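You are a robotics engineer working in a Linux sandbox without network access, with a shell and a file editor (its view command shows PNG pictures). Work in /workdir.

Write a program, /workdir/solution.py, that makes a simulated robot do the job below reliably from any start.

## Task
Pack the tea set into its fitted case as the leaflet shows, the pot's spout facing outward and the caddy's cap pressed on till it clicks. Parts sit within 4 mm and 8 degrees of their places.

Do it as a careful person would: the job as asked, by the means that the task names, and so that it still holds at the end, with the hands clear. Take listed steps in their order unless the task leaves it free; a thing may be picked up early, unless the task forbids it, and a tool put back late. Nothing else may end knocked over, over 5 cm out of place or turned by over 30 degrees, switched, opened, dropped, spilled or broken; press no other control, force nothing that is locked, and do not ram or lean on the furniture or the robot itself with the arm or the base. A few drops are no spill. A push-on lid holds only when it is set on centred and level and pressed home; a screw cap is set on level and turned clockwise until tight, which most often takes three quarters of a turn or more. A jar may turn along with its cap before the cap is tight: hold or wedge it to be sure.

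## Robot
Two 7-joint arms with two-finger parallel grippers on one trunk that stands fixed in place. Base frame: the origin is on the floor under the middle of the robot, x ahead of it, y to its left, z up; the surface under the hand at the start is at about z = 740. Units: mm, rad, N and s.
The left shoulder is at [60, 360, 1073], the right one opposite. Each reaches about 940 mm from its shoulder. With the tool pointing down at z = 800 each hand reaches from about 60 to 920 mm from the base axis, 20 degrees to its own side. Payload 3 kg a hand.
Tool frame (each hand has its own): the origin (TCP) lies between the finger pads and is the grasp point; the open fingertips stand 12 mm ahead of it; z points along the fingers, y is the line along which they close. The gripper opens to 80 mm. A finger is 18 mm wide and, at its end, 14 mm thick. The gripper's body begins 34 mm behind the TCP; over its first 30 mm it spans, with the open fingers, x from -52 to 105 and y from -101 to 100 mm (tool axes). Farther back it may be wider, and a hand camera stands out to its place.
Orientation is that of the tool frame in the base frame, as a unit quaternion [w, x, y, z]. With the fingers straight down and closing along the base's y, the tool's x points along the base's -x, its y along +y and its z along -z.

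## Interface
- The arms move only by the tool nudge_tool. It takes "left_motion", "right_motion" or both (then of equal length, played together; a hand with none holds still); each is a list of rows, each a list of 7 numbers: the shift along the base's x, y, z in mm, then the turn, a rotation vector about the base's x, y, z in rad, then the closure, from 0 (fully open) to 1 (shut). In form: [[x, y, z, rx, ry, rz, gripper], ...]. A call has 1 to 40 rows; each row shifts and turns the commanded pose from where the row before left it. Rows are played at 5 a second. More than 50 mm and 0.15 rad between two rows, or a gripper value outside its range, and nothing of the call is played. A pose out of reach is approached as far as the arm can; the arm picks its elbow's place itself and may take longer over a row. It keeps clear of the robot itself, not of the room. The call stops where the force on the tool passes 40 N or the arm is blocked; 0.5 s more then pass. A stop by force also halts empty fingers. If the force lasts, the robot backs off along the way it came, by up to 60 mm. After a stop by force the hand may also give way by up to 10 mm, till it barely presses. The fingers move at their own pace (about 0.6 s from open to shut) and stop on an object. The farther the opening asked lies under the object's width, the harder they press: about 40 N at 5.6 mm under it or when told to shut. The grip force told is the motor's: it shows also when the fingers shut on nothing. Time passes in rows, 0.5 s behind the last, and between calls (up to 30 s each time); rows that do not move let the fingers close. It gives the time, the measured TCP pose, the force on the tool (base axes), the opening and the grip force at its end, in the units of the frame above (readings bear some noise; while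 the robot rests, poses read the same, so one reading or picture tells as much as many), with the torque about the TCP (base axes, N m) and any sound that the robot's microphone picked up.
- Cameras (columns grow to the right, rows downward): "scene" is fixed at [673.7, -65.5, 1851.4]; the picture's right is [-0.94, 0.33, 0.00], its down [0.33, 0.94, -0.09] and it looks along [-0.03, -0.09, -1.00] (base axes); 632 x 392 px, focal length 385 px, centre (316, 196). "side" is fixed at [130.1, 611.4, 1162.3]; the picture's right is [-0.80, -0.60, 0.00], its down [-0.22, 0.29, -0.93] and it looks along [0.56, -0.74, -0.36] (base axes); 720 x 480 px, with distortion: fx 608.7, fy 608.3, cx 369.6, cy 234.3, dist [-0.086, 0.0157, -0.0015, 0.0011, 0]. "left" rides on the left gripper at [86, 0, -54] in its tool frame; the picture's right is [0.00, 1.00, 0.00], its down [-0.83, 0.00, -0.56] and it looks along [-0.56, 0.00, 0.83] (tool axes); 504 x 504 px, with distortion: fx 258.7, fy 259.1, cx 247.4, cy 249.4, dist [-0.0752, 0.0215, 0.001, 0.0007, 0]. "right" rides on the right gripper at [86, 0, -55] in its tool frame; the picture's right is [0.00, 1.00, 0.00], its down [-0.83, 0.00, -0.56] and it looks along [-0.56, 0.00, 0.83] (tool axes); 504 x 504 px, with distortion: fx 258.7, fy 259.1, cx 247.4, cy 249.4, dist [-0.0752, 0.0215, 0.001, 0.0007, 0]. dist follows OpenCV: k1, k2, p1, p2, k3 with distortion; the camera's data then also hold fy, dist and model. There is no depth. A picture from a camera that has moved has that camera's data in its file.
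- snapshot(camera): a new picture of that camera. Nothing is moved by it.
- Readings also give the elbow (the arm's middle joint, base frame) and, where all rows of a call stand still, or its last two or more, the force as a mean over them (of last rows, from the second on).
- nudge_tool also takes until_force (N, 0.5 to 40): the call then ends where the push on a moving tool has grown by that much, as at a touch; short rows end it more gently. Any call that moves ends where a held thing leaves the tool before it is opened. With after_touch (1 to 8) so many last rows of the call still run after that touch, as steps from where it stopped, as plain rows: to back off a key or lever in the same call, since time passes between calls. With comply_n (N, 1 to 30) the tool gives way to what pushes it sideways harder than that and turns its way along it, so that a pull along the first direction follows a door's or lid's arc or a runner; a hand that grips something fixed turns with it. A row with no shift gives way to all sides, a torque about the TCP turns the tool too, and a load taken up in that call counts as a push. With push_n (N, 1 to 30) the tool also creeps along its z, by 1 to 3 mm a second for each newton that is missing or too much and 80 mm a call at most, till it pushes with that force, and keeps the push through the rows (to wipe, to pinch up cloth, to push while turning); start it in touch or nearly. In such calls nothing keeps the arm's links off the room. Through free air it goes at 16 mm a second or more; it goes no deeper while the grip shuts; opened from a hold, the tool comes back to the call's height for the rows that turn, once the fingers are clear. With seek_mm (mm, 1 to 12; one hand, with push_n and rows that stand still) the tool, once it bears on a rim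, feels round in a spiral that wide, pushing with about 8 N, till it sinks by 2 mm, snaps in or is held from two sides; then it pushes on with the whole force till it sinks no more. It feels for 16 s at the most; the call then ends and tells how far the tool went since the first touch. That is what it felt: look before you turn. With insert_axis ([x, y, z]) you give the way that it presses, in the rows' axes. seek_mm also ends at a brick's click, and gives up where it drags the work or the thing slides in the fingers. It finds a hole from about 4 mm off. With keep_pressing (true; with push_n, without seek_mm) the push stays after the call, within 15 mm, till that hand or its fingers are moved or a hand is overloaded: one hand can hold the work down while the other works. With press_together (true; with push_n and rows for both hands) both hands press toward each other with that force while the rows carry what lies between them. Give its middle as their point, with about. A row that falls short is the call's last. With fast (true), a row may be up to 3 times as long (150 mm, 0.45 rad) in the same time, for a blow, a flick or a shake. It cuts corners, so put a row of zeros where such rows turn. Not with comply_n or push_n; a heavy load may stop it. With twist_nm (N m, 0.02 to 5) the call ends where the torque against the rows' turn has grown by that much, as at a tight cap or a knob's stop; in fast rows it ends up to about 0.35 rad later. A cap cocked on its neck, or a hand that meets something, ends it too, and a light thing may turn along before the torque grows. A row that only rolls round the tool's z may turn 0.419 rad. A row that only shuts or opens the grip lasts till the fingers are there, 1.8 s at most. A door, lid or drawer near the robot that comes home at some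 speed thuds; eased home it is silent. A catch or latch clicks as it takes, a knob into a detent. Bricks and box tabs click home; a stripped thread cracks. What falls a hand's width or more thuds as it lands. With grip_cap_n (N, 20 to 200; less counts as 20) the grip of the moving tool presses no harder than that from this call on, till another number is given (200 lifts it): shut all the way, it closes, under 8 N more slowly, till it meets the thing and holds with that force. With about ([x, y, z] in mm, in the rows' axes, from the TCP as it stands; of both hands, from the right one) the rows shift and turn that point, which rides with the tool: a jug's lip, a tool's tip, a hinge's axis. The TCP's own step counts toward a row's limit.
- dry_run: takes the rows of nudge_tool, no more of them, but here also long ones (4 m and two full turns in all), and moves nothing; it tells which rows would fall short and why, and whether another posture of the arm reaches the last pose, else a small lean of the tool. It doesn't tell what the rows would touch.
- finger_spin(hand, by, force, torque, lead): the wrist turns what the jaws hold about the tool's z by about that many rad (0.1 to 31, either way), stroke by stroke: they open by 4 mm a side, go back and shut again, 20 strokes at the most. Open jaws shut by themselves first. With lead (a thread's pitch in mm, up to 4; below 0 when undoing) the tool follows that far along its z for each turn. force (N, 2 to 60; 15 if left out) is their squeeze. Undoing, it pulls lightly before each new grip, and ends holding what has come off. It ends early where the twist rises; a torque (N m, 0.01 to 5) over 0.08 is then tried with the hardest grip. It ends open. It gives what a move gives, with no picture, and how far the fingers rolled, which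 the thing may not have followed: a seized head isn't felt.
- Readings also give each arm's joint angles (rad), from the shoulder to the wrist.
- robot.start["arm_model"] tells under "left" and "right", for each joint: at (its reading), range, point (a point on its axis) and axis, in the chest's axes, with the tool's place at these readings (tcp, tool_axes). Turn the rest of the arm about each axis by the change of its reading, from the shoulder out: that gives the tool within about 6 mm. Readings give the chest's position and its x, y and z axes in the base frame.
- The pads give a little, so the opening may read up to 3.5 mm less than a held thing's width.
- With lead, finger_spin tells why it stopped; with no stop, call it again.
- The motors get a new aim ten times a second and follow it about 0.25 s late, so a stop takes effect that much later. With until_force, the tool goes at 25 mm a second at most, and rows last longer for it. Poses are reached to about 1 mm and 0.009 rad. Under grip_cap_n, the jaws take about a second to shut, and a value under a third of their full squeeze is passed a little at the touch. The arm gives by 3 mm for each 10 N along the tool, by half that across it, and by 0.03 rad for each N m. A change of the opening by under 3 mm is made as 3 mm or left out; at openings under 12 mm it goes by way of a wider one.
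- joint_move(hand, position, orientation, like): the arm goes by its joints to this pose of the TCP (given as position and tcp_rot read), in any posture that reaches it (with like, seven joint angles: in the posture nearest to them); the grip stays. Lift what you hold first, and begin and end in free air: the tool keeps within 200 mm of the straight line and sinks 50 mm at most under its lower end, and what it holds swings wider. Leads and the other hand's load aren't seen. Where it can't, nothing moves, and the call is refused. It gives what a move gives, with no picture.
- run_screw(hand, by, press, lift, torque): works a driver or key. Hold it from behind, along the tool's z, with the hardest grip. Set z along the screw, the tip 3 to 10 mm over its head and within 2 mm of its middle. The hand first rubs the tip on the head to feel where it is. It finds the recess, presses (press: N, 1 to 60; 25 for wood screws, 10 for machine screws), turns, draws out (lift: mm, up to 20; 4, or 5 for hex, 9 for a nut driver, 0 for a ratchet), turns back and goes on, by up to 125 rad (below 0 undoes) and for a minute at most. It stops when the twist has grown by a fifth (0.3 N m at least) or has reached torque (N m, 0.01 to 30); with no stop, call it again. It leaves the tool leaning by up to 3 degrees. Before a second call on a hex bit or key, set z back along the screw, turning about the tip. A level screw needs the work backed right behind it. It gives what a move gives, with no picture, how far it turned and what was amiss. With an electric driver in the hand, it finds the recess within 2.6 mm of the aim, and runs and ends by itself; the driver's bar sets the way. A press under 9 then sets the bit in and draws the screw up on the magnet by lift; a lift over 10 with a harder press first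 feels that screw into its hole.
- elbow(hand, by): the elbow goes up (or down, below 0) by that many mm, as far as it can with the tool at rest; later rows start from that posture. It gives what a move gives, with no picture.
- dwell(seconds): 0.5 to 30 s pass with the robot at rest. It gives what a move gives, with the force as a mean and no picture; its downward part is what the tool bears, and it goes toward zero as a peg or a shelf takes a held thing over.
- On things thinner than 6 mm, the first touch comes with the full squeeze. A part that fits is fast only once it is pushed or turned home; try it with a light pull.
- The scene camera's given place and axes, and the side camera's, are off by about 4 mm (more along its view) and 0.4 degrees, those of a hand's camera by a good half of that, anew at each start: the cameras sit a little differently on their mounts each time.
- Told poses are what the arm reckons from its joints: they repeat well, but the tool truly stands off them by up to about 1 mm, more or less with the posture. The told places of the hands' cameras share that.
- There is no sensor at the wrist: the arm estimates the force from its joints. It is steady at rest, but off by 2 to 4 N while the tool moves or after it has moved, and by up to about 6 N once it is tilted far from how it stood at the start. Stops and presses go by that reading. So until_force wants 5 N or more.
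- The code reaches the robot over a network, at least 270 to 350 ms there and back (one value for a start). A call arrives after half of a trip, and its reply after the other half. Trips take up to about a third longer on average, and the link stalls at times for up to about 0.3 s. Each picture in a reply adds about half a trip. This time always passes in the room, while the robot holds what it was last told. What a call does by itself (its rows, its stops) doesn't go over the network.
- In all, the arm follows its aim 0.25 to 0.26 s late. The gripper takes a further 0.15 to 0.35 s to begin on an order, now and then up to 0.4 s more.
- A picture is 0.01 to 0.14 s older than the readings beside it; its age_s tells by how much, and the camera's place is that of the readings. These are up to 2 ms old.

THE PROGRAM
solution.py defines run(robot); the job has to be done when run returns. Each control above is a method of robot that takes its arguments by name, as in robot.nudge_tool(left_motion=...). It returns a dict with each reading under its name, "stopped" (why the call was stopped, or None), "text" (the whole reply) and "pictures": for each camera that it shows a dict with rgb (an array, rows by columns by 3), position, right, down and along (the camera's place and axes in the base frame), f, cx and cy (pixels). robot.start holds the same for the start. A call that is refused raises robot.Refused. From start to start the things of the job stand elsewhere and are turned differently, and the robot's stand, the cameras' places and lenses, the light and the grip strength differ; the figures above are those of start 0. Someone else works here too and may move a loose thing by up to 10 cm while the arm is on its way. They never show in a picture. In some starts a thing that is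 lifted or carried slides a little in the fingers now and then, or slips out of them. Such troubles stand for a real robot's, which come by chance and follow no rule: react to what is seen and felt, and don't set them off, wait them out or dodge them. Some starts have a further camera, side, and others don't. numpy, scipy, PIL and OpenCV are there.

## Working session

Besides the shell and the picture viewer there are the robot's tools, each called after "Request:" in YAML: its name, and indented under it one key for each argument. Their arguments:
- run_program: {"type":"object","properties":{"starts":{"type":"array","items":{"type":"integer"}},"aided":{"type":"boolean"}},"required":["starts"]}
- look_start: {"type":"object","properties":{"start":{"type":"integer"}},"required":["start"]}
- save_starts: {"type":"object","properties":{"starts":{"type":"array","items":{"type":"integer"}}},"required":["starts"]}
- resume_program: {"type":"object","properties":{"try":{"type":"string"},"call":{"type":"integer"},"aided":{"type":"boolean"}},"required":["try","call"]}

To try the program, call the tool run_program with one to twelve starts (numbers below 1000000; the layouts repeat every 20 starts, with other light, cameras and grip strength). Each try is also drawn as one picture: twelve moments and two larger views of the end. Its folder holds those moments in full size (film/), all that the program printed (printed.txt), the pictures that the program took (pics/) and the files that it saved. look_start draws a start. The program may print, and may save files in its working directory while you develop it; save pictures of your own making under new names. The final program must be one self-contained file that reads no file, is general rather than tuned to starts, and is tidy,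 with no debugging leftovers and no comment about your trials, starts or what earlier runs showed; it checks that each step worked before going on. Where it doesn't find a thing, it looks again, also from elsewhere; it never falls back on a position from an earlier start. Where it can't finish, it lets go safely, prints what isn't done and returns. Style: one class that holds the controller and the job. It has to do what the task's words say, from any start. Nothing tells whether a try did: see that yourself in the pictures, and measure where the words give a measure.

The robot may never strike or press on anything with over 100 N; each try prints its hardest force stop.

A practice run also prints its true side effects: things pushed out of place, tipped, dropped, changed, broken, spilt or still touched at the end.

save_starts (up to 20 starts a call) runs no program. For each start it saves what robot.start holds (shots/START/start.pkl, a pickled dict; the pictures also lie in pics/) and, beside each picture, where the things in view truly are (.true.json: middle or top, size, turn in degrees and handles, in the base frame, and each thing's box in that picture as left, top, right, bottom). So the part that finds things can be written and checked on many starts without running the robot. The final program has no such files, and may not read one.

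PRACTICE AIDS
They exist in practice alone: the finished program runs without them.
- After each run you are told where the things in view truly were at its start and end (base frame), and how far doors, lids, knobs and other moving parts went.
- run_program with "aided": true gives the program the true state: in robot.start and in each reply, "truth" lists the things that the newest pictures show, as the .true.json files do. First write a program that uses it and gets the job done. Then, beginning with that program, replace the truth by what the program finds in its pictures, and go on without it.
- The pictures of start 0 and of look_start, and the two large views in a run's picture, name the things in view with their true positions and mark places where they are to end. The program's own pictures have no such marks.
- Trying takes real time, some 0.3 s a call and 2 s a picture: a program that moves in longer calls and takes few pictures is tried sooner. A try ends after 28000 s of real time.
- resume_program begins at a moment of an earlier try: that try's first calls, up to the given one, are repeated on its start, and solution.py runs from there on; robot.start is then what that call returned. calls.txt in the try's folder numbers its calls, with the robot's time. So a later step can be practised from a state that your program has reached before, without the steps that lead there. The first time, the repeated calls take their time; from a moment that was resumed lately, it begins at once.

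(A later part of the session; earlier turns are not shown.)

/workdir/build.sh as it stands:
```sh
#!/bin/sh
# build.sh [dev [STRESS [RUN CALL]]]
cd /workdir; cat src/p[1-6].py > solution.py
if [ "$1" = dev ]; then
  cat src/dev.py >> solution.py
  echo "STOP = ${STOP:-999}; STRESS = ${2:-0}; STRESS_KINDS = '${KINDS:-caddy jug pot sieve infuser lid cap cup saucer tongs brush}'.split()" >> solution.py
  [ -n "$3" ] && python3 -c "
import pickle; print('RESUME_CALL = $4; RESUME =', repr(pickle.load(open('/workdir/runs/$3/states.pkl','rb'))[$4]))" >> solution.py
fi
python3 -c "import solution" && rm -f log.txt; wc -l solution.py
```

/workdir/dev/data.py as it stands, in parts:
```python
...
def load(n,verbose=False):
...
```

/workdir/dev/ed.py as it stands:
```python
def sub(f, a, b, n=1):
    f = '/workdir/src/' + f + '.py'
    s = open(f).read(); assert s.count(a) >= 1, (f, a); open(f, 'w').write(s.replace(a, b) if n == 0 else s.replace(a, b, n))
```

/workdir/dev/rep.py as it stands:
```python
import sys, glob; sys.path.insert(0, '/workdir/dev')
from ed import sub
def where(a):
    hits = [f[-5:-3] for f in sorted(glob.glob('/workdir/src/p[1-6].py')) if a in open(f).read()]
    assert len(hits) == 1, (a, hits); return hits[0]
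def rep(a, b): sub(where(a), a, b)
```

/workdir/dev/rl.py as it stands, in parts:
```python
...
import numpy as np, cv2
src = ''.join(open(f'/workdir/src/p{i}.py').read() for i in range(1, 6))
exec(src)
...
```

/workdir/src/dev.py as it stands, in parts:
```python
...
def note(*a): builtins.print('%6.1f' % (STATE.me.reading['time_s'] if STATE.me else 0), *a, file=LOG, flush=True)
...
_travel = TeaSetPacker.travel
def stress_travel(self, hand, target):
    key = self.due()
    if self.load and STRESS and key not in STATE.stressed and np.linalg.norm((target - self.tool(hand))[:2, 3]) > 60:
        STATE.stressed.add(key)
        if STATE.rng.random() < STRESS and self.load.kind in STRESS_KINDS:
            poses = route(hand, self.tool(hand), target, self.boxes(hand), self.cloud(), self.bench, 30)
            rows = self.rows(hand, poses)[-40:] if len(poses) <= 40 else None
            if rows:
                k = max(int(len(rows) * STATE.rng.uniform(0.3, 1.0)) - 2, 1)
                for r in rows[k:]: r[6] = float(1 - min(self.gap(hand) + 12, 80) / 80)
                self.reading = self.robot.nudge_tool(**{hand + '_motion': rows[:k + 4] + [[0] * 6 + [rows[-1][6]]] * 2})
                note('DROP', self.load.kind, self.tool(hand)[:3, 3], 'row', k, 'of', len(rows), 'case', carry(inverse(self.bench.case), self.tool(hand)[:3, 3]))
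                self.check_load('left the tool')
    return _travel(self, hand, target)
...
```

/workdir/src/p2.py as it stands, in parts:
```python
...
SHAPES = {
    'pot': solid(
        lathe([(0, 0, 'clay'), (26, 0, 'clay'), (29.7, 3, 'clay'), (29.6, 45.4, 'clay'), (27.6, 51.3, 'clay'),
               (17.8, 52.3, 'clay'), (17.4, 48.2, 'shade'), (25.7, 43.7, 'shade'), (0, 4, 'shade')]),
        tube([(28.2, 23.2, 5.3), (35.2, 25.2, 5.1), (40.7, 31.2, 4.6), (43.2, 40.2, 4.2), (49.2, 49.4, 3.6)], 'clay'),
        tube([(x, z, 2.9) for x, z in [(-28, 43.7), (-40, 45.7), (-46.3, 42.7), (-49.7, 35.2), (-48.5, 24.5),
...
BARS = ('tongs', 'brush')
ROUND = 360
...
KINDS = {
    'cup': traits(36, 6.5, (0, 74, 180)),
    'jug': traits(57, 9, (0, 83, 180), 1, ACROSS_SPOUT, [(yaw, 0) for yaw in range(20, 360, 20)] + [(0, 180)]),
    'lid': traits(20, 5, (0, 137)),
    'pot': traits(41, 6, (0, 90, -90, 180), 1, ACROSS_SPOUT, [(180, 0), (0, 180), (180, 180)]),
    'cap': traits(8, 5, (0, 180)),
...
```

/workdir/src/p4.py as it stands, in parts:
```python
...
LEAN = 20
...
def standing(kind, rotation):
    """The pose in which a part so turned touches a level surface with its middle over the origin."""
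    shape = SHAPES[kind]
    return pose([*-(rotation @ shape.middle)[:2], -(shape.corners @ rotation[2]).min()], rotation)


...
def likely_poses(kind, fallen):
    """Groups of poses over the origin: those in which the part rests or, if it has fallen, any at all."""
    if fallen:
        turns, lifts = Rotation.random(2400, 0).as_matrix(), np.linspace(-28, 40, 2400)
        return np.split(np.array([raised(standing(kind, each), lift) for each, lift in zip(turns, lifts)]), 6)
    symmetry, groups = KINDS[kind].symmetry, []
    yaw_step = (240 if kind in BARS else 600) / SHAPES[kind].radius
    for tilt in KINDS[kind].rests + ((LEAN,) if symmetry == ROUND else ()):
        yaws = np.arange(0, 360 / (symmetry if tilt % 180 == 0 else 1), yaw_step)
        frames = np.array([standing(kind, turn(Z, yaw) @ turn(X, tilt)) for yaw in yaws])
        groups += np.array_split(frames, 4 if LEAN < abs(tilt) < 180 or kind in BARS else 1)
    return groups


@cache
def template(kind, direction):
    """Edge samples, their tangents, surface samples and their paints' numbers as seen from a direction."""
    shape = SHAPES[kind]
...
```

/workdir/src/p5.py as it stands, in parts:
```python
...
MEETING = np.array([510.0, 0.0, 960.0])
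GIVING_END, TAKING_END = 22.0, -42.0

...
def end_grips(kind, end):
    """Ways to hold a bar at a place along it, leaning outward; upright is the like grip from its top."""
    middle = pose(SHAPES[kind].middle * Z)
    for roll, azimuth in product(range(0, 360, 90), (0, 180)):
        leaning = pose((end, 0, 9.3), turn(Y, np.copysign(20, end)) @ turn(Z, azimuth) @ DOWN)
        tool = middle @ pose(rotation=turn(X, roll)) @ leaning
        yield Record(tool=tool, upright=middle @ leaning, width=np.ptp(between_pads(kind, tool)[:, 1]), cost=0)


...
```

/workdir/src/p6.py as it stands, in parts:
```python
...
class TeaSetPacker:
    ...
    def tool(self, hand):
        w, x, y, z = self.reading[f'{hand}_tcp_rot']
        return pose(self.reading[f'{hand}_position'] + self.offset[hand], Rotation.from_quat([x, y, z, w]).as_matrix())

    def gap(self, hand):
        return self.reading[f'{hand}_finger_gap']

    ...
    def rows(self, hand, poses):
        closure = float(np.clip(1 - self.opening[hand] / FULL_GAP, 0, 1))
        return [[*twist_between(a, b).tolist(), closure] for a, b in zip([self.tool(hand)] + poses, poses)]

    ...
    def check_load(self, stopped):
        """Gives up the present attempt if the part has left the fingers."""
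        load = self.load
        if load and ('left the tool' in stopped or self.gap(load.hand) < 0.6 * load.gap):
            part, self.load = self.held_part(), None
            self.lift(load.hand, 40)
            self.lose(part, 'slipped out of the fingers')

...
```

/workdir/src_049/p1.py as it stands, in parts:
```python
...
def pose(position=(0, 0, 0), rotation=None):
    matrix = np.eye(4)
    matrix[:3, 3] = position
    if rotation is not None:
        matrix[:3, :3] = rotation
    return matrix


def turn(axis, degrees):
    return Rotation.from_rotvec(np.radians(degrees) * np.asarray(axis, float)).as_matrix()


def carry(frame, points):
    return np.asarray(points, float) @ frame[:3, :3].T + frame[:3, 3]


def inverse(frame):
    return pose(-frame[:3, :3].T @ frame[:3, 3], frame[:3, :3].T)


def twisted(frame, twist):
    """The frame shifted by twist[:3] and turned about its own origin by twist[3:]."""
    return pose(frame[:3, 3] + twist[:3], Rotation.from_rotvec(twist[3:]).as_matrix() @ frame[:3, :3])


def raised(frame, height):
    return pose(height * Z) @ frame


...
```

View /workdir/view/a.jpg

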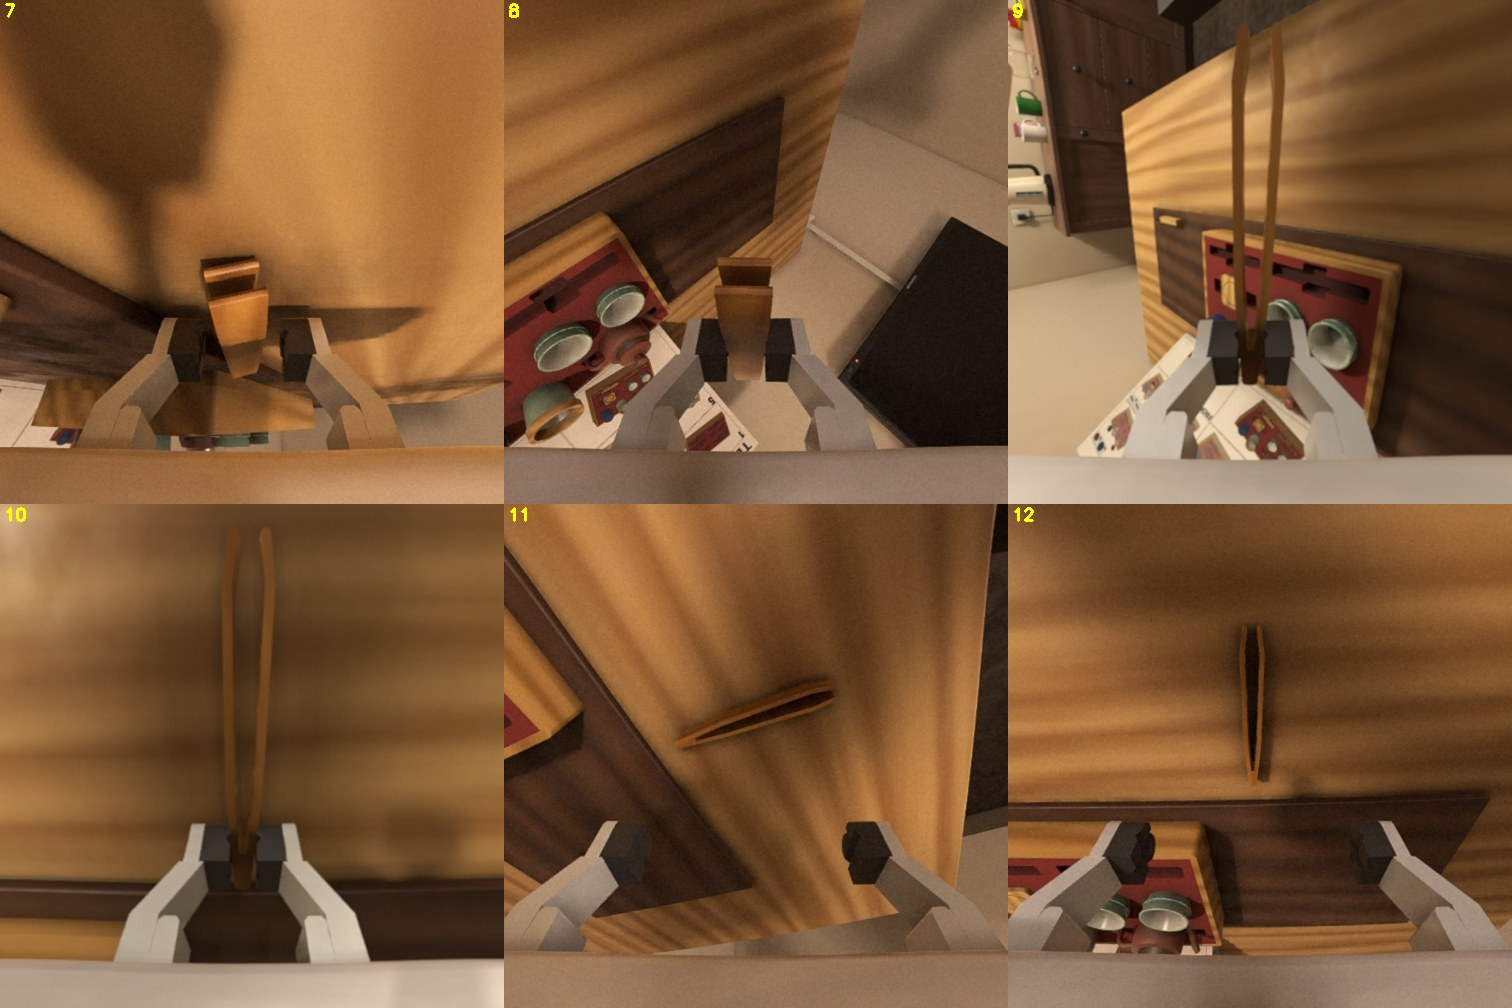

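```bash
cd /workdir && cat > /tmp/e3.py <<'EOF'
exec(open('/workdir/dev/rep.py').read())
rep("GIVING_END, TAKING_END = 22.0, -42.0", "# Where the two hands hold a bar that is passed on, from its middle.\nGIVING_END, TAKING_END = (22, 0, 9.3), (-42, 0, 6.5)")
rep("pose((end, 0, 9.3), turn(Y, np.copysign(20, end))", "pose(end, turn(Y, np.copysign(20, end[0]))")
s = open('/workdir/src/dev.py').read()
s = s.replace('''        if STATE.rng.random() < STRESS and self.load.kind in STRESS_KINDS:
''', '''        hit = STATE.rng.random() < (STRESS / 1.6 if self.load.kind == 'saucer' else STRESS) and self.load.kind in STRESS_KINDS
        if hit and STATE.rng.random() < (0.55 if self.load.kind == 'saucer' else 0.3):
            r = STATE.rng
            _travel(self, hand, twisted(target, np.r_[r.normal(0, 7, 2), r.uniform(8, 50), r.normal(0, 0.1, 3)]))
            self.reading = self.robot.nudge_tool(**{hand + '_motion': [[0] * 6 + [float(1 - min(self.gap(hand) + 12, 80) / 80)]] * 4})
            note('DROP', self.load.kind, 'low', 'case', carry(inverse(self.bench.case), self.tool(hand)[:3, 3]))
            self.check_load('left the tool')
        if hit:
''')
s = s.replace("k = max(int(len(rows) * STATE.rng.uniform(0.3, 1.0)) - 2, 1)", "k = max(int(len(rows) * STATE.rng.uniform(0.3, 1.0)) - 2, 1)\n                for r in rows[max(k - 2, 0):k]: r[3:6] = (np.array(r[3:6]) * 0.3 + STATE.rng.uniform(-0.06, 0.06, 3)).tolist()")
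open('/workdir/src/dev.py', 'w').write(s)
EOF
python3 /tmp/e3.py; cd dev; (python3 reg2.py '041_start*' '042_start*' > /tmp/r1.txt 2>&1 &) ; timeout 560 python3 reg2.py '043_start*' '048_start*' > /tmp/r2.txt 2>&1; cat /tmp/r1.txt /tmp/r2.txt | sed 's/ tray .*//' | cut -c1-200
```

```text
041_start128 17 41s inf0.50 pot0.62 ton0.64 ['saucer [539.8 289.6 757.3] t180.0 y-2 s0.81 | [540.0, 290.0, 753.0] t0 dy0', 'saucer [545.  204.6 757.1] t180.0 y-6 s0.84 | [545.0, 205.0, 753.0] t0 dy0']
041_start129 17 24s inf0.63 pot0.68 cup0.72 []
041_start130 17 28s inf0.57 cup0.70 ton0.70 []
041_start131 17 30s inf0.53 cup0.64 pot0.66 ['saucer [490.1 239.9 758. ] t180.0 y-2 s0.80 | [490.0, 240.0, 753.0] t0 dy0', 'saucer [ 495.1 -255.4  757.9] t180.0 y6 s0.85 | [495.0, -255.0, 753.0] t0 dy
041_start132 17 26s pot0.63 inf0.67 cup0.67 ['saucer [ 545.8 -304.8  757.6] t180.0 y6 s0.84 | [545.0, -305.0, 753.0] t0 dy0', 'saucer [544.6 105.7 757.7] t180.0 y-6 s0.84 | [545.0, 105.0, 753.0] t0 dy
041_start133 17 31s inf0.57 ton0.68 cup0.68 ['saucer [495.5 104.1 757. ] t180.0 y-6 s0.84 | [495.0, 105.0, 753.0] t0 dy0']
041_start134 17 27s inf0.71 pot0.72 sau0.73 []
041_start135 17 43s ton0.46 lid0.56 sau0.56 ['tongs [ 547.3 -467.8  741. ] t0.0 y-2 s0.46 | [546.0, -468.0, 756.0] t8 dy1']
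041_start136 17 27s inf0.64 pot0.65 cup0.69 []
041_start137 17 31s inf0.55 cup0.65 sau0.65 ['saucer [490.  289.5 757.7] t180.0 y-2 s0.81 | [490.0, 290.0, 753.0] t0 dy0', 'saucer [495.  204.4 757.7] t180.0 y-6 s0.85 | [495.0, 205.0, 753.0] t0 dy0']
041_start138 17 31s inf0.53 cup0.68 cup0.71 []
041_start139 17 26s cup0.64 sie0.64 bru0.65 ['saucer [ 545.2 -305.4  757.6] t180.0 y6 s0.86 | [545.0, -305.0, 753.0] t0 dy0']
042_start140 17 27s inf0.66 pot0.70 cup0.72 []
042_start141 17 29s inf0.62 ton0.70 cup0.71 []
042_start142 17 31s inf0.60 cup0.65 cup0.67 ['saucer [ 495.3 -205.3  757.8] t180.0 y6 s0.85 | [495.0, -205.0, 753.0] t0 dy0']
042_start143 17 37s ton0.58 inf0.60 cup0.67 ['saucer [489.3 240.1 757.9] t180.0 y-2 s0.80 | [490.0, 240.0, 753.0] t0 dy0', 'saucer [494.3 155.1 757.7] t180.0 y-6 s0.85 | [495.0, 155.0, 753.0] t0 dy0']
042_start144 17 27s ton0.65 inf0.66 cup0.70 []
043_start164 17 34s inf0.60 ton0.66 cup0.72 []
043_start165 17 25s inf0.63 sie0.63 cad0.70 []
043_start167 17 28s inf0.56 cup0.72 cup0.72 []
043_start169 17 35s inf0.58 cup0.60 pot0.62 []
043_start170 17 28s inf0.60 sau0.70 cup0.70 []
043_start171 17 31s inf0.52 cup0.62 cup0.66 ['saucer [494.7 155.  757.3] t180.0 y-6 s0.85 | [495.0, 155.0, 753.0] t0 dy0', 'saucer [ 495.  -255.4  757.4] t180.0 y6 s0.85 | [495.0, -255.0, 753.0] t0 dy
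043_start173 17 32s inf0.60 cup0.63 cup0.63 ['saucer [ 495.4 -305.4  757.7] t180.0 y6 s0.85 | [495.0, -305.0, 753.0] t0 dy0']
043_start174 17 29s inf0.67 cup0.69 cup0.70 []
043_start177 17 39s bru0.54 cup0.59 inf0.61 []
043_start179 17 27s cup0.63 sie0.65 bru0.65 ['saucer [ 544.5 -306.3  757.8] t180.0 y6 s0.84 | [545.0, -305.0, 753.0] t0 dy0']
048_start180 17 28s inf0.69 pot0.71 cup0.71 []
048_start182 17 28s inf0.63 cup0.70 jug0.73 []
048_start183 17 36s ton0.56 inf0.61 cup0.66 ['saucer [489.4 239.5 757.9] t180.0 y-2 s0.82 | [490.0, 240.0, 753.0] t0 dy0', 'saucer [494.5 154.6 757.8] t180.0 y-6 s0.86 | [495.0, 155.0, 753.0] t0 dy0',
048_start185 17 27s inf0.63 sie0.66 cup0.72 []
048_start186 17 32s inf0.56 pot0.69 cup0.71 []
048_start188 17 36s inf0.56 ton0.58 cup0.63 ['saucer [ 545.  -205.8  757.7] t180.0 y6 s0.86 | [545.0, -205.0, 753.0] t0 dy0', 'tongs [578.4 409.3 752.5] t90.0 y0 s0.58 | [561.0, -451.0, 753.0] t6 dy-9
048_start192 17 26s inf0.63 pot0.68 cup0.70 ['saucer [545.7 105.6 757.1] t180.0 y-6 s0.85 | [545.0, 105.0, 753.0] t0 dy0']
```

```bash
cd /workdir && cat > /tmp/e4.py <<'EOF'
exec(open('/workdir/dev/rep.py').read())
rep('''    """Groups of poses over the origin: those in which the part rests or, if it has fallen, any at all."""
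    if fallen:
        turns, lifts = Rotation.random(2400, 0).as_matrix(), np.linspace(-28, 40, 2400)
        return np.split(np.array([raised(standing(kind, each), lift) for each, lift in zip(turns, lifts)]), 6)
    symmetry, groups = KINDS[kind].symmetry, []
    yaw_step = (240 if kind in BARS else 600) / SHAPES[kind].radius
    for tilt in KINDS[kind].rests + ((LEAN,) if symmetry == ROUND else ()):
        yaws = np.arange(0, 360 / (symmetry if tilt % 180 == 0 else 1), yaw_step)
        frames = np.array([standing(kind, turn(Z, yaw) @ turn(X, tilt)) for yaw in yaws])
        groups += np.array_split(frames, 4 if LEAN < abs(tilt) < 180 or kind in BARS else 1)
    return groups
''', '''    """Groups of poses over the origin: those in which the part rests or, if it has fallen, any at all.

    A bar on its side looks much like any long edge, so it counts as fallen.
    """
    symmetry, groups = KINDS[kind].symmetry, []
    if fallen:
        turns, lifts = Rotation.random(2400, 0).as_matrix(), np.linspace(-28, 40, 2400)
        groups += np.split(np.array([raised(standing(kind, each), lift) for each, lift in zip(turns, lifts)]), 6)
    yaw_step = (240 if kind in BARS else 600) / SHAPES[kind].radius
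    for tilt in KINDS[kind].rests + ((LEAN,) if symmetry == ROUND else ()):
        if fallen == (kind in BARS and tilt != 0):
            yaws = np.arange(0, 360 / (symmetry if tilt % 180 == 0 else 1), yaw_step)
            frames = np.array([standing(kind, turn(Z, yaw) @ turn(X, tilt)) for yaw in yaws])
            groups += np.array_split(frames, 4 if LEAN < abs(tilt) < 180 or kind in BARS else 1)
    return groups
''')
EOF
python3 /tmp/e4.py; sed -i "s#open(f'/workdir/src/p{i}.py')#open(f'/workdir/{__import__(\"os\").environ.get(\"SRC\", \"src\")}/p{i}.py')#" dev/rl.py; head -4 dev/rl.py; cd dev; (SRC=src_049 python3 reg2.py 041_start128 041_start135 048_start188 043_start177 042_start143 > /tmp/r1.txt 2>&1 &) ; python3 reg2.py 041_start128 041_start135 048_start188 043_start177 042_start143 > /tmp/r2.txt 2>&1; sleep 15; cat /tmp/r1.txt /tmp/r2.txt | sed 's/ tray .*//' | cut -c1-260
```

```text
import sys, pickle; sys.path.insert(0, '/workdir/dev')
import numpy as np, cv2
src = ''.join(open(f'/workdir/{__import__("os").environ.get("SRC", "src")}/p{i}.py').read() for i in range(1, 6))
exec(src)
041_start128 17 42s inf0.50 pot0.62 ton0.64 ['saucer [539.8 289.6 757.3] t180.0 y-2 s0.81 | [540.0, 290.0, 753.0] t0 dy0', 'saucer [545.  204.6 757.1] t180.0 y-6 s0.84 | [545.0, 205.0, 753.0] t0 dy0']
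041_start135 17 42s ton0.46 lid0.56 sau0.56 ['tongs [ 547.3 -467.8  741. ] t0.0 y-2 s0.46 | [546.0, -468.0, 756.0] t8 dy1']
042_start143 17 35s ton0.58 inf0.60 cup0.67 ['saucer [489.3 240.1 757.9] t180.0 y-2 s0.80 | [490.0, 240.0, 753.0] t0 dy0', 'saucer [494.3 155.1 757.7] t180.0 y-6 s0.85 | [495.0, 155.0, 753.0] t0 dy0']
043_start177 17 37s bru0.54 cup0.59 inf0.61 []
048_start188 17 34s ton0.51 inf0.56 cup0.63 ['saucer [ 545.  -205.8  757.7] t180.0 y6 s0.86 | [545.0, -205.0, 753.0] t0 dy0', 'tongs [ 562.9 -450.   741.7] t0.0 y92 s0.51 | [561.0, -451.0, 753.0] t6 dy-2']

042_start147 17 37s inf0.55 cup0.65 cup0.65 ['saucer [489.  239.9 758.1] t180.0 y-2 s0.80 | [490.0, 240.0, 753.0] t0 dy0', 'saucer [494.1 155.  757.8] t180.0 y-6 s0.84 | [495.0, 155.0, 753.0] t0 dy0', 'saucer [468.4 347.8 758.2] t180.0 y47 s0.78 | [469.0, 348.
042_start150 17 35s inf0.52 sau0.63 cup0.65 ['saucer [ 495.  -155.6  757.2] t180.0 y6 s0.87 | [495.0, -155.0, 753.0] t0 dy0', 'saucer [489.5 339.5 757.7] t180.0 y-2 s0.80 | [490.0, 340.0, 753.0] t0 dy0', 'saucer [494.4 254.7 757.6] t180.0 y-6 s0.84 | [495.0, 2
042_start153 17 30s inf0.63 ton0.67 cup0.71 []
042_start158 17 34s inf0.58 pot0.67 cup0.72 []
042_start166 17 28s inf0.62 cup0.67 cup0.70 []
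041_start128 17 43s inf0.50 pot0.62 ton0.64 ['saucer [539.8 289.6 757.3] t180.0 y-2 s0.81 | [540.0, 290.0, 753.0] t0 dy0', 'saucer [545.  204.6 757.1] t180.0 y-6 s0.84 | [545.0, 205.0, 753.0] t0 dy0']
041_start135 17 42s ton0.46 lid0.56 sau0.56 ['tongs [ 547.3 -467.8  741. ] t0.0 y-2 s0.46 | [546.0, -468.0, 756.0] t8 dy1']
042_start143 17 36s ton0.58 inf0.60 cup0.67 ['saucer [489.3 240.1 757.9] t180.0 y-2 s0.80 | [490.0, 240.0, 753.0] t0 dy0', 'saucer [494.3 155.1 757.7] t180.0 y-6 s0.85 | [495.0, 155.0, 753.0] t0 dy0']
043_start177 17 38s bru0.54 cup0.59 inf0.61 []
048_start188 17 33s ton0.51 inf0.56 cup0.63 ['saucer [ 545.  -205.8  757.7] t180.0 y6 s0.86 | [545.0, -205.0, 753.0] t0 dy0', 'tongs [ 562.9 -450.   741.7] t0.0 y92 s0.51 | [561.0, -451.0, 753.0] t6 dy-2']
```

```bash
cd /workdir && KINDS='saucer tongs brush' ./build.sh dev 0.75
```

```text
2111 solution.py
```

Request:
run_program:
  starts: [240,242,244,245,248,249,251,252,255,257]
  aided: true

```text
start 240: the program ran to its end; ended at 1496 s after 752 calls; force stops 0; side effects: none; picture: runs/053_start240/film.png
truly, at the start (base frame, mm): small clay pot middle [778.0, 90.0, 775.0], turned 31.0 degrees; steel infuser middle [762.0, 208.0, 768.0], turned -157.0 degrees; clay pot lid middle [678.0, 50.0, 761.0], turned -90.0 degrees; pale green serving jug middle [765.0, -355.0, 778.0], turned -90.0 degrees; bamboo sieve middle [685.0, -525.0, 760.0], turned -90.0 degrees; blue tea caddy middle [770.0, -558.0, 779.0], turned 150.0 degrees; pale green tasting cup middle [675.0, 140.0, 767.0], turned -90.0 degrees; pale green tasting cup middle [685.0, 225.0, 767.0], turned -90.0 degrees; pale green tasting cup middle [680.0, -355.0, 767.0], turned -90.0 degrees; pale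 green tasting cup middle [685.0, -440.0, 767.0], turned -90.0 degrees; square bamboo saucer middle [595.0, 55.0, 753.0], turned -96.0 degrees; square bamboo saucer middle [590.0, 140.0, 753.0], turned -92.0 degrees; square bamboo saucer middle [568.0, 231.0, 753.0], turned -17.0 degrees; square bamboo saucer middle [595.0, -355.0, 753.0], turned -84.0 degrees; bamboo tongs middle [615.0, -481.0, 756.0], turned -90.0 degrees; bamboo pot brush middle [572.0, -480.0, 756.0], turned -90.0 degrees
truly, at the end (base frame, mm): small clay pot middle [725.0, -75.0, 785.0], turned -90.0 degrees; steel infuser middle [725.0, -73.0, 800.0], turned -157.0 degrees; clay pot lid middle [725.0, -73.0, 824.0], turned -93.0 degrees; pale green serving jug middle [725.0, -178.0, 788.0], turned -86.0 degrees; bamboo sieve middle [724.0, -177.0, 815.0], turned -86.0 degrees; blue tea caddy middle [725.0, -250.0, 789.0], turned 149.0 degrees; pale green tasting cup middle [653.0, -48.0, 787.0], turned -89.0 degrees; pale green tasting cup middle [654.0, -114.0, 787.0], turned -99.0 degrees; pale green tasting cup middle [654.0, -114.0, 777.0], turned -96.0 degrees; pale green tasting cup middle [654.0, -47.0, 777.0], turned -99.0 degrees; square bamboo saucer middle [653.0, -218.0, 763.0], turned 180.0 degrees; square bamboo saucer middle [653.0, -218.0, 779.0], turned -180.0 degrees; square bamboo saucer middle [653.0, -218.0, 787.0], turned -90.0 degrees; square bamboo saucer middle [654.0, -218.0, 771.0], turned -180.0 degrees; bamboo tongs middle [598.0, -82.0, 782.0], turned -90.0 degrees; bamboo pot brush middle [597.0, -220.0, 782.0], turned -90.0 degrees
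The tea set is packed.

start 242: the program ran to its end; ended at 1610 s after 811 calls; force stops 0; side effects: none; picture: runs/053_start242/film.png
truly, at the start (base frame, mm): small clay pot middle [660.0, 245.0, 775.0], turned -82.0 degrees; steel infuser middle [709.0, 369.0, 768.0], turned -139.0 degrees; clay pot lid middle [578.0, 200.0, 761.0], turned -90.0 degrees; pale green serving jug middle [683.0, -223.0, 778.0], turned 92.0 degrees; bamboo sieve middle [585.0, -375.0, 760.0], turned -90.0 degrees; blue tea caddy middle [671.0, -412.0, 779.0], turned -108.0 degrees; pale green tasting cup middle [575.0, 290.0, 767.0], turned -90.0 degrees; pale green tasting cup middle [583.0, 393.0, 767.0], turned 119.0 degrees; pale green tasting cup middle [580.0, -205.0, 767.0], turned -90.0 degrees; pale green tasting cup middle [585.0, -290.0, 767.0], turned -90.0 degrees; square bamboo saucer middle [495.0, 205.0, 753.0], turned -96.0 degrees; square bamboo saucer middle [490.0, 290.0, 753.0], turned -92.0 degrees; square bamboo saucer middle [378.0, 400.0, 744.0], turned 3.0 degrees; square bamboo saucer middle [495.0, -205.0, 753.0], turned -84.0 degrees; bamboo tongs middle [371.0, -355.0, 747.0], turned -79.0 degrees; bamboo pot brush middle [472.0, -330.0, 756.0], turned -90.0 degrees
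truly, at the end (base frame, mm): small clay pot middle [625.0, 76.0, 785.0], turned -90.0 degrees; steel infuser middle [625.0, 75.0, 800.0], turned -145.0 degrees; clay pot lid middle [625.0, 75.0, 824.0], turned -94.0 degrees; pale green serving jug middle [624.0, -29.0, 788.0], turned -87.0 degrees; bamboo sieve middle [624.0, -28.0, 815.0], turned -72.0 degrees; blue tea caddy middle [625.0, -100.0, 789.0], turned -107.0 degrees; pale green tasting cup middle [555.0, 101.0, 777.0], turned -94.0 degrees; pale green tasting cup middle [554.0, 102.0, 787.0], turned 107.0 degrees; pale green tasting cup middle [554.0, 36.0, 777.0], turned -94.0 degrees; pale green tasting cup middle [554.0, 36.0, 787.0], turned -89.0 degrees; square bamboo saucer middle [554.0, -68.0, 771.0], turned 0.0 degrees; square bamboo saucer middle [554.0, -68.0, 779.0], turned 179.0 degrees; square bamboo saucer middle [553.0, -67.0, 787.0], turned 0.0 degrees; square bamboo saucer middle [554.0, -68.0, 763.0], turned 180.0 degrees; bamboo tongs middle [497.0, 67.0, 782.0], turned -90.0 degrees; bamboo pot brush middle [496.0, -70.0, 782.0], turned -90.0 degrees
The tea set is packed.

start 244: the program ran to its end; ended at 1656 s after 778 calls; force stops 0; side effects: none; picture: runs/053_start244/film.png
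truly, at the start (base frame, mm): small clay pot middle [710.0, 145.0, 775.0], turned -82.0 degrees; steel infuser middle [739.0, 292.0, 768.0], turned 103.0 degrees; clay pot lid middle [628.0, 100.0, 761.0], turned -90.0 degrees; pale green serving jug middle [715.0, -305.0, 778.0], turned -90.0 degrees; bamboo sieve middle [635.0, -475.0, 760.0], turned -90.0 degrees; blue tea caddy middle [716.0, -538.0, 775.0], turned -72.0 degrees; pale green tasting cup middle [625.0, 190.0, 767.0], turned -90.0 degrees; pale green tasting cup middle [635.0, 313.0, 767.0], turned 111.0 degrees; pale green tasting cup middle [630.0, -305.0, 767.0], turned -90.0 degrees; pale green tasting cup middle [580.0, -376.0, 767.0], turned 177.0 degrees; square bamboo saucer middle [545.0, 105.0, 753.0], turned -96.0 degrees; square bamboo saucer middle [349.0, 259.0, 744.0], turned 166.0 degrees; square bamboo saucer middle [545.0, 275.0, 753.0], turned -88.0 degrees; square bamboo saucer middle [545.0, -305.0, 753.0], turned -84.0 degrees; bamboo tongs middle [595.0, -602.0, 747.0], turned 142.0 degrees; bamboo pot brush middle [522.0, -430.0, 756.0], turned -90.0 degrees
truly, at the end (base frame, mm): small clay pot middle [675.0, -25.0, 785.0], turned -90.0 degrees; steel infuser middle [675.0, -25.0, 800.0], turned 100.0 degrees; clay pot lid middle [675.0, -25.0, 824.0], turned -92.0 degrees; pale green serving jug middle [675.0, -128.0, 788.0], turned -90.0 degrees; bamboo sieve middle [674.0, -128.0, 815.0], turned -108.0 degrees; blue tea caddy middle [675.0, -200.0, 789.0], turned -81.0 degrees; pale green tasting cup middle [604.0, 2.0, 777.0], turned -89.0 degrees; pale green tasting cup middle [603.0, -64.0, 787.0], turned 106.0 degrees; pale green tasting cup middle [603.0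, 2.0, 787.0], turned -81.0 degrees; pale green tasting cup middle [603.0, -64.0, 777.0], turned 179.0 degrees; square bamboo saucer middle [604.0, -168.0, 763.0], turned -180.0 degrees; square bamboo saucer middle [349.0, 259.0, 744.0], turned 166.0 degrees; square bamboo saucer middle [545.0, 275.0, 753.0], turned -88.0 degrees; square bamboo saucer middle [545.0, -305.0, 753.0], turned -84.0 degrees; bamboo tongs middle [595.0, -602.0, 747.0], turned 142.0 degrees; bamboo pot brush middle [522.0, -430.0, 756.0], turned -90.0 degrees
Not packed: saucer, saucer, saucer, saucer, tongs, brush.

start 245: the program ran to its end; ended at 1719 s after 857 calls; force stops 0; side effects: none; picture: runs/053_start245/film.png
truly, at the start (base frame, mm): small clay pot middle [681.0, 255.0, 775.0], turned -158.0 degrees; steel infuser middle [677.0, 342.0, 768.0], turned -116.0 degrees; clay pot lid middle [578.0, 200.0, 761.0], turned -90.0 degrees; pale green serving jug middle [665.0, -205.0, 778.0], turned -90.0 degrees; bamboo sieve middle [576.0, -432.0, 756.0], turned -51.0 degrees; blue tea caddy middle [727.0, -423.0, 775.0], turned 134.0 degrees; pale green tasting cup middle [575.0, 290.0, 767.0], turned -90.0 degrees; pale green tasting cup middle [584.0, 416.0, 767.0], turned 37.0 degrees; pale green tasting cup middle [580.0, -205.0, 767.0], turned -90.0 degrees; pale green tasting cup middle [585.0, -290.0, 767.0], turned -90.0 degrees; square bamboo saucer middle [495.0, 205.0, 753.0], turned -96.0 degrees; square bamboo saucer middle [336.0, 380.0, 744.0], turned 145.0 degrees; square bamboo saucer middle [495.0, 375.0, 753.0], turned -88.0 degrees; square bamboo saucer middle [495.0, -205.0, 753.0], turned -84.0 degrees; bamboo tongs middle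 [515.0, -331.0, 756.0], turned -90.0 degrees; bamboo pot brush middle [472.0, -330.0, 756.0], turned -90.0 degrees
truly, at the end (base frame, mm): small clay pot middle [625.0, 74.0, 785.0], turned -90.0 degrees; steel infuser middle [624.0, 75.0, 800.0], turned -115.0 degrees; clay pot lid middle [625.0, 74.0, 824.0], turned -91.0 degrees; pale green serving jug middle [624.0, -28.0, 788.0], turned -93.0 degrees; bamboo sieve middle [624.0, -29.0, 815.0], turned -42.0 degrees; blue tea caddy middle [624.0, -101.0, 789.0], turned -168.0 degrees; pale green tasting cup middle [553.0, 101.0, 777.0], turned -82.0 degrees; pale green tasting cup middle [552.0, 102.0, 787.0], turned 51.0 degrees; pale green tasting cup middle [554.0, 36.0, 777.0], turned -89.0 degrees; pale green tasting cup middle [553.0, 36.0, 787.0], turned -83.0 degrees; square bamboo saucer middle [554.0, -67.0, 779.0], turned 0.0 degrees; square bamboo saucer middle [553.0, -68.0, 771.0], turned -1.0 degrees; square bamboo saucer middle [553.0, -68.0, 787.0], turned -91.0 degrees; square bamboo saucer middle [553.0, -68.0, 763.0], turned 180.0 degrees; bamboo tongs middle [496.0, 68.0, 782.0], turned -90.0 degrees; bamboo pot brush middle [497.0, -70.0, 782.0], turned -90.0 degrees
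The tea set is packed.

start 248: the program ran to its end; ended at 2403 s after 1220 calls; force stops 0; side effects: none; picture: runs/053_start248/film.png
truly, at the start (base frame, mm): small clay pot middle [750.0, 253.0, 775.0], turned 69.0 degrees; steel infuser middle [734.0, 387.0, 768.0], turned 124.0 degrees; clay pot lid middle [628.0, 200.0, 761.0], turned -90.0 degrees; pale green serving jug middle [715.0, -205.0, 778.0], turned -90.0 degrees; bamboo sieve middle [635.0, -375.0, 760.0], turned -90.0 degrees; blue tea caddy middle [740.0, -391.0, 779.0], turned -69.0 degrees; pale green tasting cup middle [625.0, 290.0, 767.0], turned -90.0 degrees; pale green tasting cup middle [635.0, 375.0, 767.0], turned -90.0 degrees; pale green tasting cup middle [630.0, -205.0, 767.0], turned -90.0 degrees; pale green tasting cup middle [635.0, -290.0, 767.0], turned -90.0 degrees; square bamboo saucer middle [545.0, 205.0, 753.0], turned -96.0 degrees; square bamboo saucer middle [540.0, 290.0, 753.0], turned -92.0 degrees; square bamboo saucer middle [511.0, 391.0, 753.0], turned -104.0 degrees; square bamboo saucer middle [545.0, -205.0, 753.0], turned -84.0 degrees; bamboo tongs middle [561.0, -451.0, 753.0], turned 94.0 degrees; bamboo pot brush middle [522.0, -330.0, 756.0], turned -90.0 degrees
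truly, at the end (base frame, mm): small clay pot middle [677.0, 65.0, 785.0], turned -90.0 degrees; steel infuser middle [676.0, 65.0, 800.0], turned 120.0 degrees; clay pot lid middle [676.0, 65.0, 824.0], turned -91.0 degrees; pale green serving jug middle [675.0, -39.0, 788.0], turned -91.0 degrees; bamboo sieve middle [676.0, -39.0, 815.0], turned -84.0 degrees; blue tea caddy middle [673.0, -111.0, 789.0], turned -63.0 degrees; pale green tasting cup middle [604.0, 26.0, 787.0], turned -18.0 degrees; pale green tasting cup middle [607.0, 93.0, 777.0], turned -89.0 degrees; pale green tasting cup middle [604.0, 26.0, 777.0], turned -85.0 degrees; pale green tasting cup middle [606.0, 94.0, 787.0], turned -77.0 degrees; square bamboo saucer middle [602.0, -79.0, 779.0], turned 179.0 degrees; square bamboo saucer middle [603.0, -78.0, 787.0], turned 0.0 degrees; square bamboo saucer middle [602.0, -78.0, 771.0], turned -91.0 degrees; square bamboo saucer middle [602.0, -78.0, 763.0], turned 179.0 degrees; bamboo tongs middle [548.0, 60.0, 782.0], turned -91.0 degrees; bamboo pot brush middle [546.0, -78.0, 782.0], turned -91.0 degrees
The tea set is packed.

start 249: the program ran to its end; ended at 3460 s after 1815 calls; force stops 0; side effects: none; picture: runs/053_start249/film.png
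truly, at the start (base frame, mm): small clay pot middle [769.0, 127.0, 775.0], turned 179.0 degrees; steel infuser middle [805.0, 219.0, 768.0], turned -18.0 degrees; clay pot lid middle [678.0, 50.0, 761.0], turned -90.0 degrees; pale green serving jug middle [765.0, -355.0, 778.0], turned -90.0 degrees; bamboo sieve middle [706.0, -529.0, 760.0], turned -91.0 degrees; blue tea caddy middle [790.0, -587.0, 775.0], turned -30.0 degrees; pale green tasting cup middle [675.0, 140.0, 767.0], turned -90.0 degrees; pale green tasting cup middle [731.0, 226.0, 767.0], turned -173.0 degrees; pale green tasting cup middle [680.0, -355.0, 767.0], turned -90.0 degrees; pale green tasting cup middle [685.0, -440.0, 767.0], turned -90.0 degrees; square bamboo saucer middle [595.0, 55.0, 753.0], turned -96.0 degrees; square bamboo saucer middle [590.0, 140.0, 753.0], turned -92.0 degrees; square bamboo saucer middle [573.0, 265.0, 753.0], turned -38.0 degrees; square bamboo saucer middle [595.0, -355.0, 753.0], turned -84.0 degrees; bamboo tongs middle [490.0, -560.0, 747.0], turned 148.0 degrees; bamboo pot brush middle [572.0, -480.0, 756.0], turned -90.0 degrees
truly, at the end (base frame, mm): small clay pot middle [726.0, -76.0, 785.0], turned -90.0 degrees; steel infuser middle [725.0, -75.0, 800.0], turned -23.0 degrees; clay pot lid middle [725.0, -75.0, 824.0], turned -91.0 degrees; pale green serving jug middle [724.0, -178.0, 788.0], turned -86.0 degrees; bamboo sieve middle [846.0, -82.0, 753.0], turned 82.0 degrees; blue tea caddy middle [725.0, -249.0, 789.0], turned 43.0 degrees; pale green tasting cup middle [655.0, -50.0, 787.0], turned -99.0 degrees; pale green tasting cup middle [654.0, -115.0, 787.0], turned -175.0 degrees; pale green tasting cup middle [654.0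, -114.0, 777.0], turned -82.0 degrees; pale green tasting cup middle [654.0, -49.0, 777.0], turned -88.0 degrees; square bamboo saucer middle [654.0, -218.0, 787.0], turned 180.0 degrees; square bamboo saucer middle [653.0, -218.0, 779.0], turned -91.0 degrees; square bamboo saucer middle [653.0, -218.0, 771.0], turned -90.0 degrees; square bamboo saucer middle [653.0, -218.0, 763.0], turned 180.0 degrees; bamboo tongs middle [597.0, -82.0, 782.0], turned -90.0 degrees; bamboo pot brush middle [597.0, -220.0, 782.0], turned -90.0 degrees
Not packed: sieve.

start 251: the program ran to its end; ended at 1906 s after 977 calls; force stops 0; side effects: none; picture: runs/053_start251/film.png
truly, at the start (base frame, mm): small clay pot middle [685.0, 184.0, 775.0], turned 75.0 degrees; steel infuser middle [699.0, 303.0, 768.0], turned 175.0 degrees; clay pot lid middle [578.0, 150.0, 761.0], turned -90.0 degrees; pale green serving jug middle [679.0, -243.0, 778.0], turned -77.0 degrees; bamboo sieve middle [585.0, -425.0, 760.0], turned -90.0 degrees; blue tea caddy middle [670.0, -425.0, 779.0], turned -90.0 degrees; pale green tasting cup middle [575.0, 240.0, 767.0], turned -90.0 degrees; pale green tasting cup middle [613.0, 342.0, 767.0], turned -5.0 degrees; pale green tasting cup middle [580.0, -255.0, 767.0], turned -90.0 degrees; pale green tasting cup middle [585.0, -340.0, 767.0], turned -90.0 degrees; square bamboo saucer middle [495.0, 155.0, 753.0], turned -96.0 degrees; square bamboo saucer middle [490.0, 240.0, 753.0], turned -92.0 degrees; square bamboo saucer middle [521.0, 324.0, 753.0], turned 127.0 degrees; square bamboo saucer middle [495.0, -255.0, 753.0], turned -84.0 degrees; bamboo tongs middle [515.0, -381.0, 756.0], turned -90.0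 degrees; bamboo pot brush middle [472.0, -380.0, 756.0], turned -90.0 degrees
truly, at the end (base frame, mm): small clay pot middle [626.0, 24.0, 785.0], turned -90.0 degrees; steel infuser middle [626.0, 24.0, 800.0], turned -180.0 degrees; clay pot lid middle [626.0, 24.0, 824.0], turned -89.0 degrees; pale green serving jug middle [625.0, -78.0, 788.0], turned -91.0 degrees; bamboo sieve middle [626.0, -77.0, 815.0], turned -91.0 degrees; blue tea caddy middle [625.0, -151.0, 789.0], turned -82.0 degrees; pale green tasting cup middle [554.0, 51.0, 777.0], turned -82.0 degrees; pale green tasting cup middle [554.0, 51.0, 787.0], turned -5.0 degrees; pale green tasting cup middle [553.0, -14.0, 777.0], turned -79.0 degrees; pale green tasting cup middle [553.0, -15.0, 787.0], turned -83.0 degrees; square bamboo saucer middle [553.0, -118.0, 787.0], turned -179.0 degrees; square bamboo saucer middle [554.0, -118.0, 779.0], turned 90.0 degrees; square bamboo saucer middle [553.0, -118.0, 771.0], turned 0.0 degrees; square bamboo saucer middle [554.0, -118.0, 763.0], turned 180.0 degrees; bamboo tongs middle [495.0, 18.0, 782.0], turned -88.0 degrees; bamboo pot brush middle [498.0, -121.0, 782.0], turned -90.0 degrees
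The tea set is packed.

start 252: the program ran to its end; ended at 1635 s after 803 calls; force stops 0; side effects: none; picture: runs/053_start252/film.png
truly, at the start (base frame, mm): small clay pot middle [728.0, 126.0, 775.0], turned 69.0 degrees; steel infuser middle [739.0, 230.0, 768.0], turned 50.0 degrees; clay pot lid middle [628.0, 100.0, 761.0], turned -90.0 degrees; pale green serving jug middle [715.0, -305.0, 778.0], turned -90.0 degrees; bamboo sieve middle [660.0, -501.0, 760.0], turned 16.0 degrees; blue tea caddy middle [740.0, -450.0, 779.0], turned 176.0 degrees; pale green tasting cup middle [625.0, 190.0, 767.0], turned -90.0 degrees; pale green tasting cup middle [635.0, 275.0, 767.0], turned -90.0 degrees; pale green tasting cup middle [630.0, -305.0, 767.0], turned -90.0 degrees; pale green tasting cup middle [594.0, -408.0, 767.0], turned 157.0 degrees; square bamboo saucer middle [545.0, 105.0, 753.0], turned -96.0 degrees; square bamboo saucer middle [540.0, 190.0, 753.0], turned -92.0 degrees; square bamboo saucer middle [506.0, 312.0, 753.0], turned 152.0 degrees; square bamboo saucer middle [545.0, -305.0, 753.0], turned -84.0 degrees; bamboo tongs middle [401.0, -482.0, 747.0], turned 116.0 degrees; bamboo pot brush middle [522.0, -430.0, 756.0], turned -90.0 degrees
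truly, at the end (base frame, mm): small clay pot middle [675.0, -25.0, 785.0], turned -90.0 degrees; steel infuser middle [674.0, -25.0, 800.0], turned 44.0 degrees; clay pot lid middle [674.0, -25.0, 824.0], turned -91.0 degrees; pale green serving jug middle [675.0, -128.0, 788.0], turned -90.0 degrees; bamboo sieve middle [676.0, -127.0, 815.0], turned 14.0 degrees; blue tea caddy middle [676.0, -201.0, 789.0], turned -177.0 degrees; pale green tasting cup middle [605.0, 2.0, 777.0], turned -81.0 degrees; pale green tasting cup middle [604.0, -64.0, 787.0], turned -104.0 degrees; pale green tasting cup middle [604.0, -63.0, 777.0], turned -80.0 degrees; pale green tasting cup middle [604.0, 2.0, 787.0], turned 166.0 degrees; square bamboo saucer middle [603.0, -168.0, 779.0], turned 0.0 degrees; square bamboo saucer middle [603.0, -167.0, 763.0], turned -180.0 degrees; square bamboo saucer middle [603.0, -167.0, 771.0], turned 180.0 degrees; square bamboo saucer middle [604.0, -168.0, 787.0], turned 180.0 degrees; bamboo tongs middle [547.0, -32.0, 782.0], turned -90.0 degrees; bamboo pot brush middle [548.0, -169.0, 782.0], turned -90.0 degrees
The tea set is packed.

start 255: the program ran to its end; ended at 1546 s after 757 calls; force stops 0; side effects: none; picture: runs/053_start255/film.png
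truly, at the start (base frame, mm): small clay pot middle [760.0, 195.0, 775.0], turned -82.0 degrees; steel infuser middle [755.0, 363.0, 768.0], turned 33.0 degrees; clay pot lid middle [678.0, 150.0, 761.0], turned -90.0 degrees; pale green serving jug middle [765.0, -255.0, 778.0], turned -90.0 degrees; bamboo sieve middle [693.0, -467.0, 760.0], turned 6.0 degrees; blue tea caddy middle [779.0, -460.0, 779.0], turned -57.0 degrees; pale green tasting cup middle [675.0, 240.0, 767.0], turned -90.0 degrees; pale green tasting cup middle [749.0, 291.0, 767.0], turned -6.0 degrees; pale green tasting cup middle [680.0, -255.0, 767.0], turned -90.0 degrees; pale green tasting cup middle [627.0, -354.0, 767.0], turned 72.0 degrees; square bamboo saucer middle [595.0, 155.0, 753.0], turned -96.0 degrees; square bamboo saucer middle [590.0, 240.0, 753.0], turned -92.0 degrees; square bamboo saucer middle [595.0, 325.0, 753.0], turned -88.0 degrees; square bamboo saucer middle [595.0, -255.0, 753.0], turned -84.0 degrees; bamboo tongs middle [546.0, -468.0, 756.0], turned -3.0 degrees; bamboo pot brush middle [572.0, -380.0, 756.0], turned -90.0 degrees
truly, at the end (base frame, mm): small clay pot middle [725.0, 25.0, 785.0], turned -90.0 degrees; steel infuser middle [725.0, 25.0, 800.0], turned 38.0 degrees; clay pot lid middle [725.0, 25.0, 824.0], turned -92.0 degrees; pale green serving jug middle [725.0, -79.0, 788.0], turned -88.0 degrees; bamboo sieve middle [726.0, -79.0, 815.0], turned 42.0 degrees; blue tea caddy middle [726.0, -150.0, 789.0], turned -52.0 degrees; pale green tasting cup middle [655.0, 52.0, 777.0], turned -99.0 degrees; pale green tasting cup middle [654.0, 52.0, 787.0], turned -17.0 degrees; pale green tasting cup middle [654.0, -13.0, 777.0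], turned -85.0 degrees; pale green tasting cup middle [653.0, -13.0, 787.0], turned 84.0 degrees; square bamboo saucer middle [653.0, -118.0, 763.0], turned 0.0 degrees; square bamboo saucer middle [654.0, -118.0, 779.0], turned -90.0 degrees; square bamboo saucer middle [654.0, -118.0, 771.0], turned -90.0 degrees; square bamboo saucer middle [653.0, -118.0, 787.0], turned -180.0 degrees; bamboo tongs middle [597.0, 19.0, 782.0], turned -91.0 degrees; bamboo pot brush middle [597.0, -120.0, 782.0], turned -90.0 degrees
The tea set is packed.

start 257: the program ran to its end; ended at 1776 s after 891 calls; force stops 0; side effects: none; picture: runs/053_start257/film.png
truly, at the start (base frame, mm): small clay pot middle [687.0, 235.0, 775.0], turned -7.0 degrees; steel infuser middle [677.0, 320.0, 768.0], turned 124.0 degrees; clay pot lid middle [578.0, 200.0, 761.0], turned -90.0 degrees; pale green serving jug middle [680.0, -223.0, 778.0], turned 10.0 degrees; bamboo sieve middle [585.0, -375.0, 760.0], turned -90.0 degrees; blue tea caddy middle [695.0, -410.0, 779.0], turned 66.0 degrees; pale green tasting cup middle [575.0, 290.0, 767.0], turned -90.0 degrees; pale green tasting cup middle [595.0, 364.0, 767.0], turned 178.0 degrees; pale green tasting cup middle [580.0, -205.0, 767.0], turned -90.0 degrees; pale green tasting cup middle [571.0, -286.0, 767.0], turned -103.0 degrees; square bamboo saucer middle [495.0, 205.0, 753.0], turned -96.0 degrees; square bamboo saucer middle [490.0, 290.0, 753.0], turned -92.0 degrees; square bamboo saucer middle [426.0, 391.0, 749.0], turned 22.0 degrees; square bamboo saucer middle [495.0, -205.0, 753.0], turned -84.0 degrees; bamboo tongs middle [515.0, -331.0, 756.0], turned -90.0 degrees; bamboo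 pot brush middle [472.0, -330.0, 756.0], turned -90.0 degrees
truly, at the end (base frame, mm): small clay pot middle [625.0, 75.0, 785.0], turned -90.0 degrees; steel infuser middle [625.0, 75.0, 800.0], turned 125.0 degrees; clay pot lid middle [625.0, 74.0, 824.0], turned -92.0 degrees; pale green serving jug middle [625.0, -29.0, 788.0], turned -90.0 degrees; bamboo sieve middle [625.0, -28.0, 815.0], turned -90.0 degrees; blue tea caddy middle [626.0, -99.0, 789.0], turned 78.0 degrees; pale green tasting cup middle [554.0, 101.0, 777.0], turned -94.0 degrees; pale green tasting cup middle [554.0, 101.0, 787.0], turned 171.0 degrees; pale green tasting cup middle [554.0, 36.0, 777.0], turned -86.0 degrees; pale green tasting cup middle [554.0, 35.0, 787.0], turned -103.0 degrees; square bamboo saucer middle [553.0, -68.0, 771.0], turned -90.0 degrees; square bamboo saucer middle [553.0, -68.0, 779.0], turned -90.0 degrees; square bamboo saucer middle [554.0, -68.0, 787.0], turned 0.0 degrees; square bamboo saucer middle [553.0, -68.0, 763.0], turned -180.0 degrees; bamboo tongs middle [496.0, 69.0, 782.0], turned -90.0 degrees; bamboo pot brush middle [496.0, -71.0, 782.0], turned -91.0 degrees
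The tea set is packed.
```

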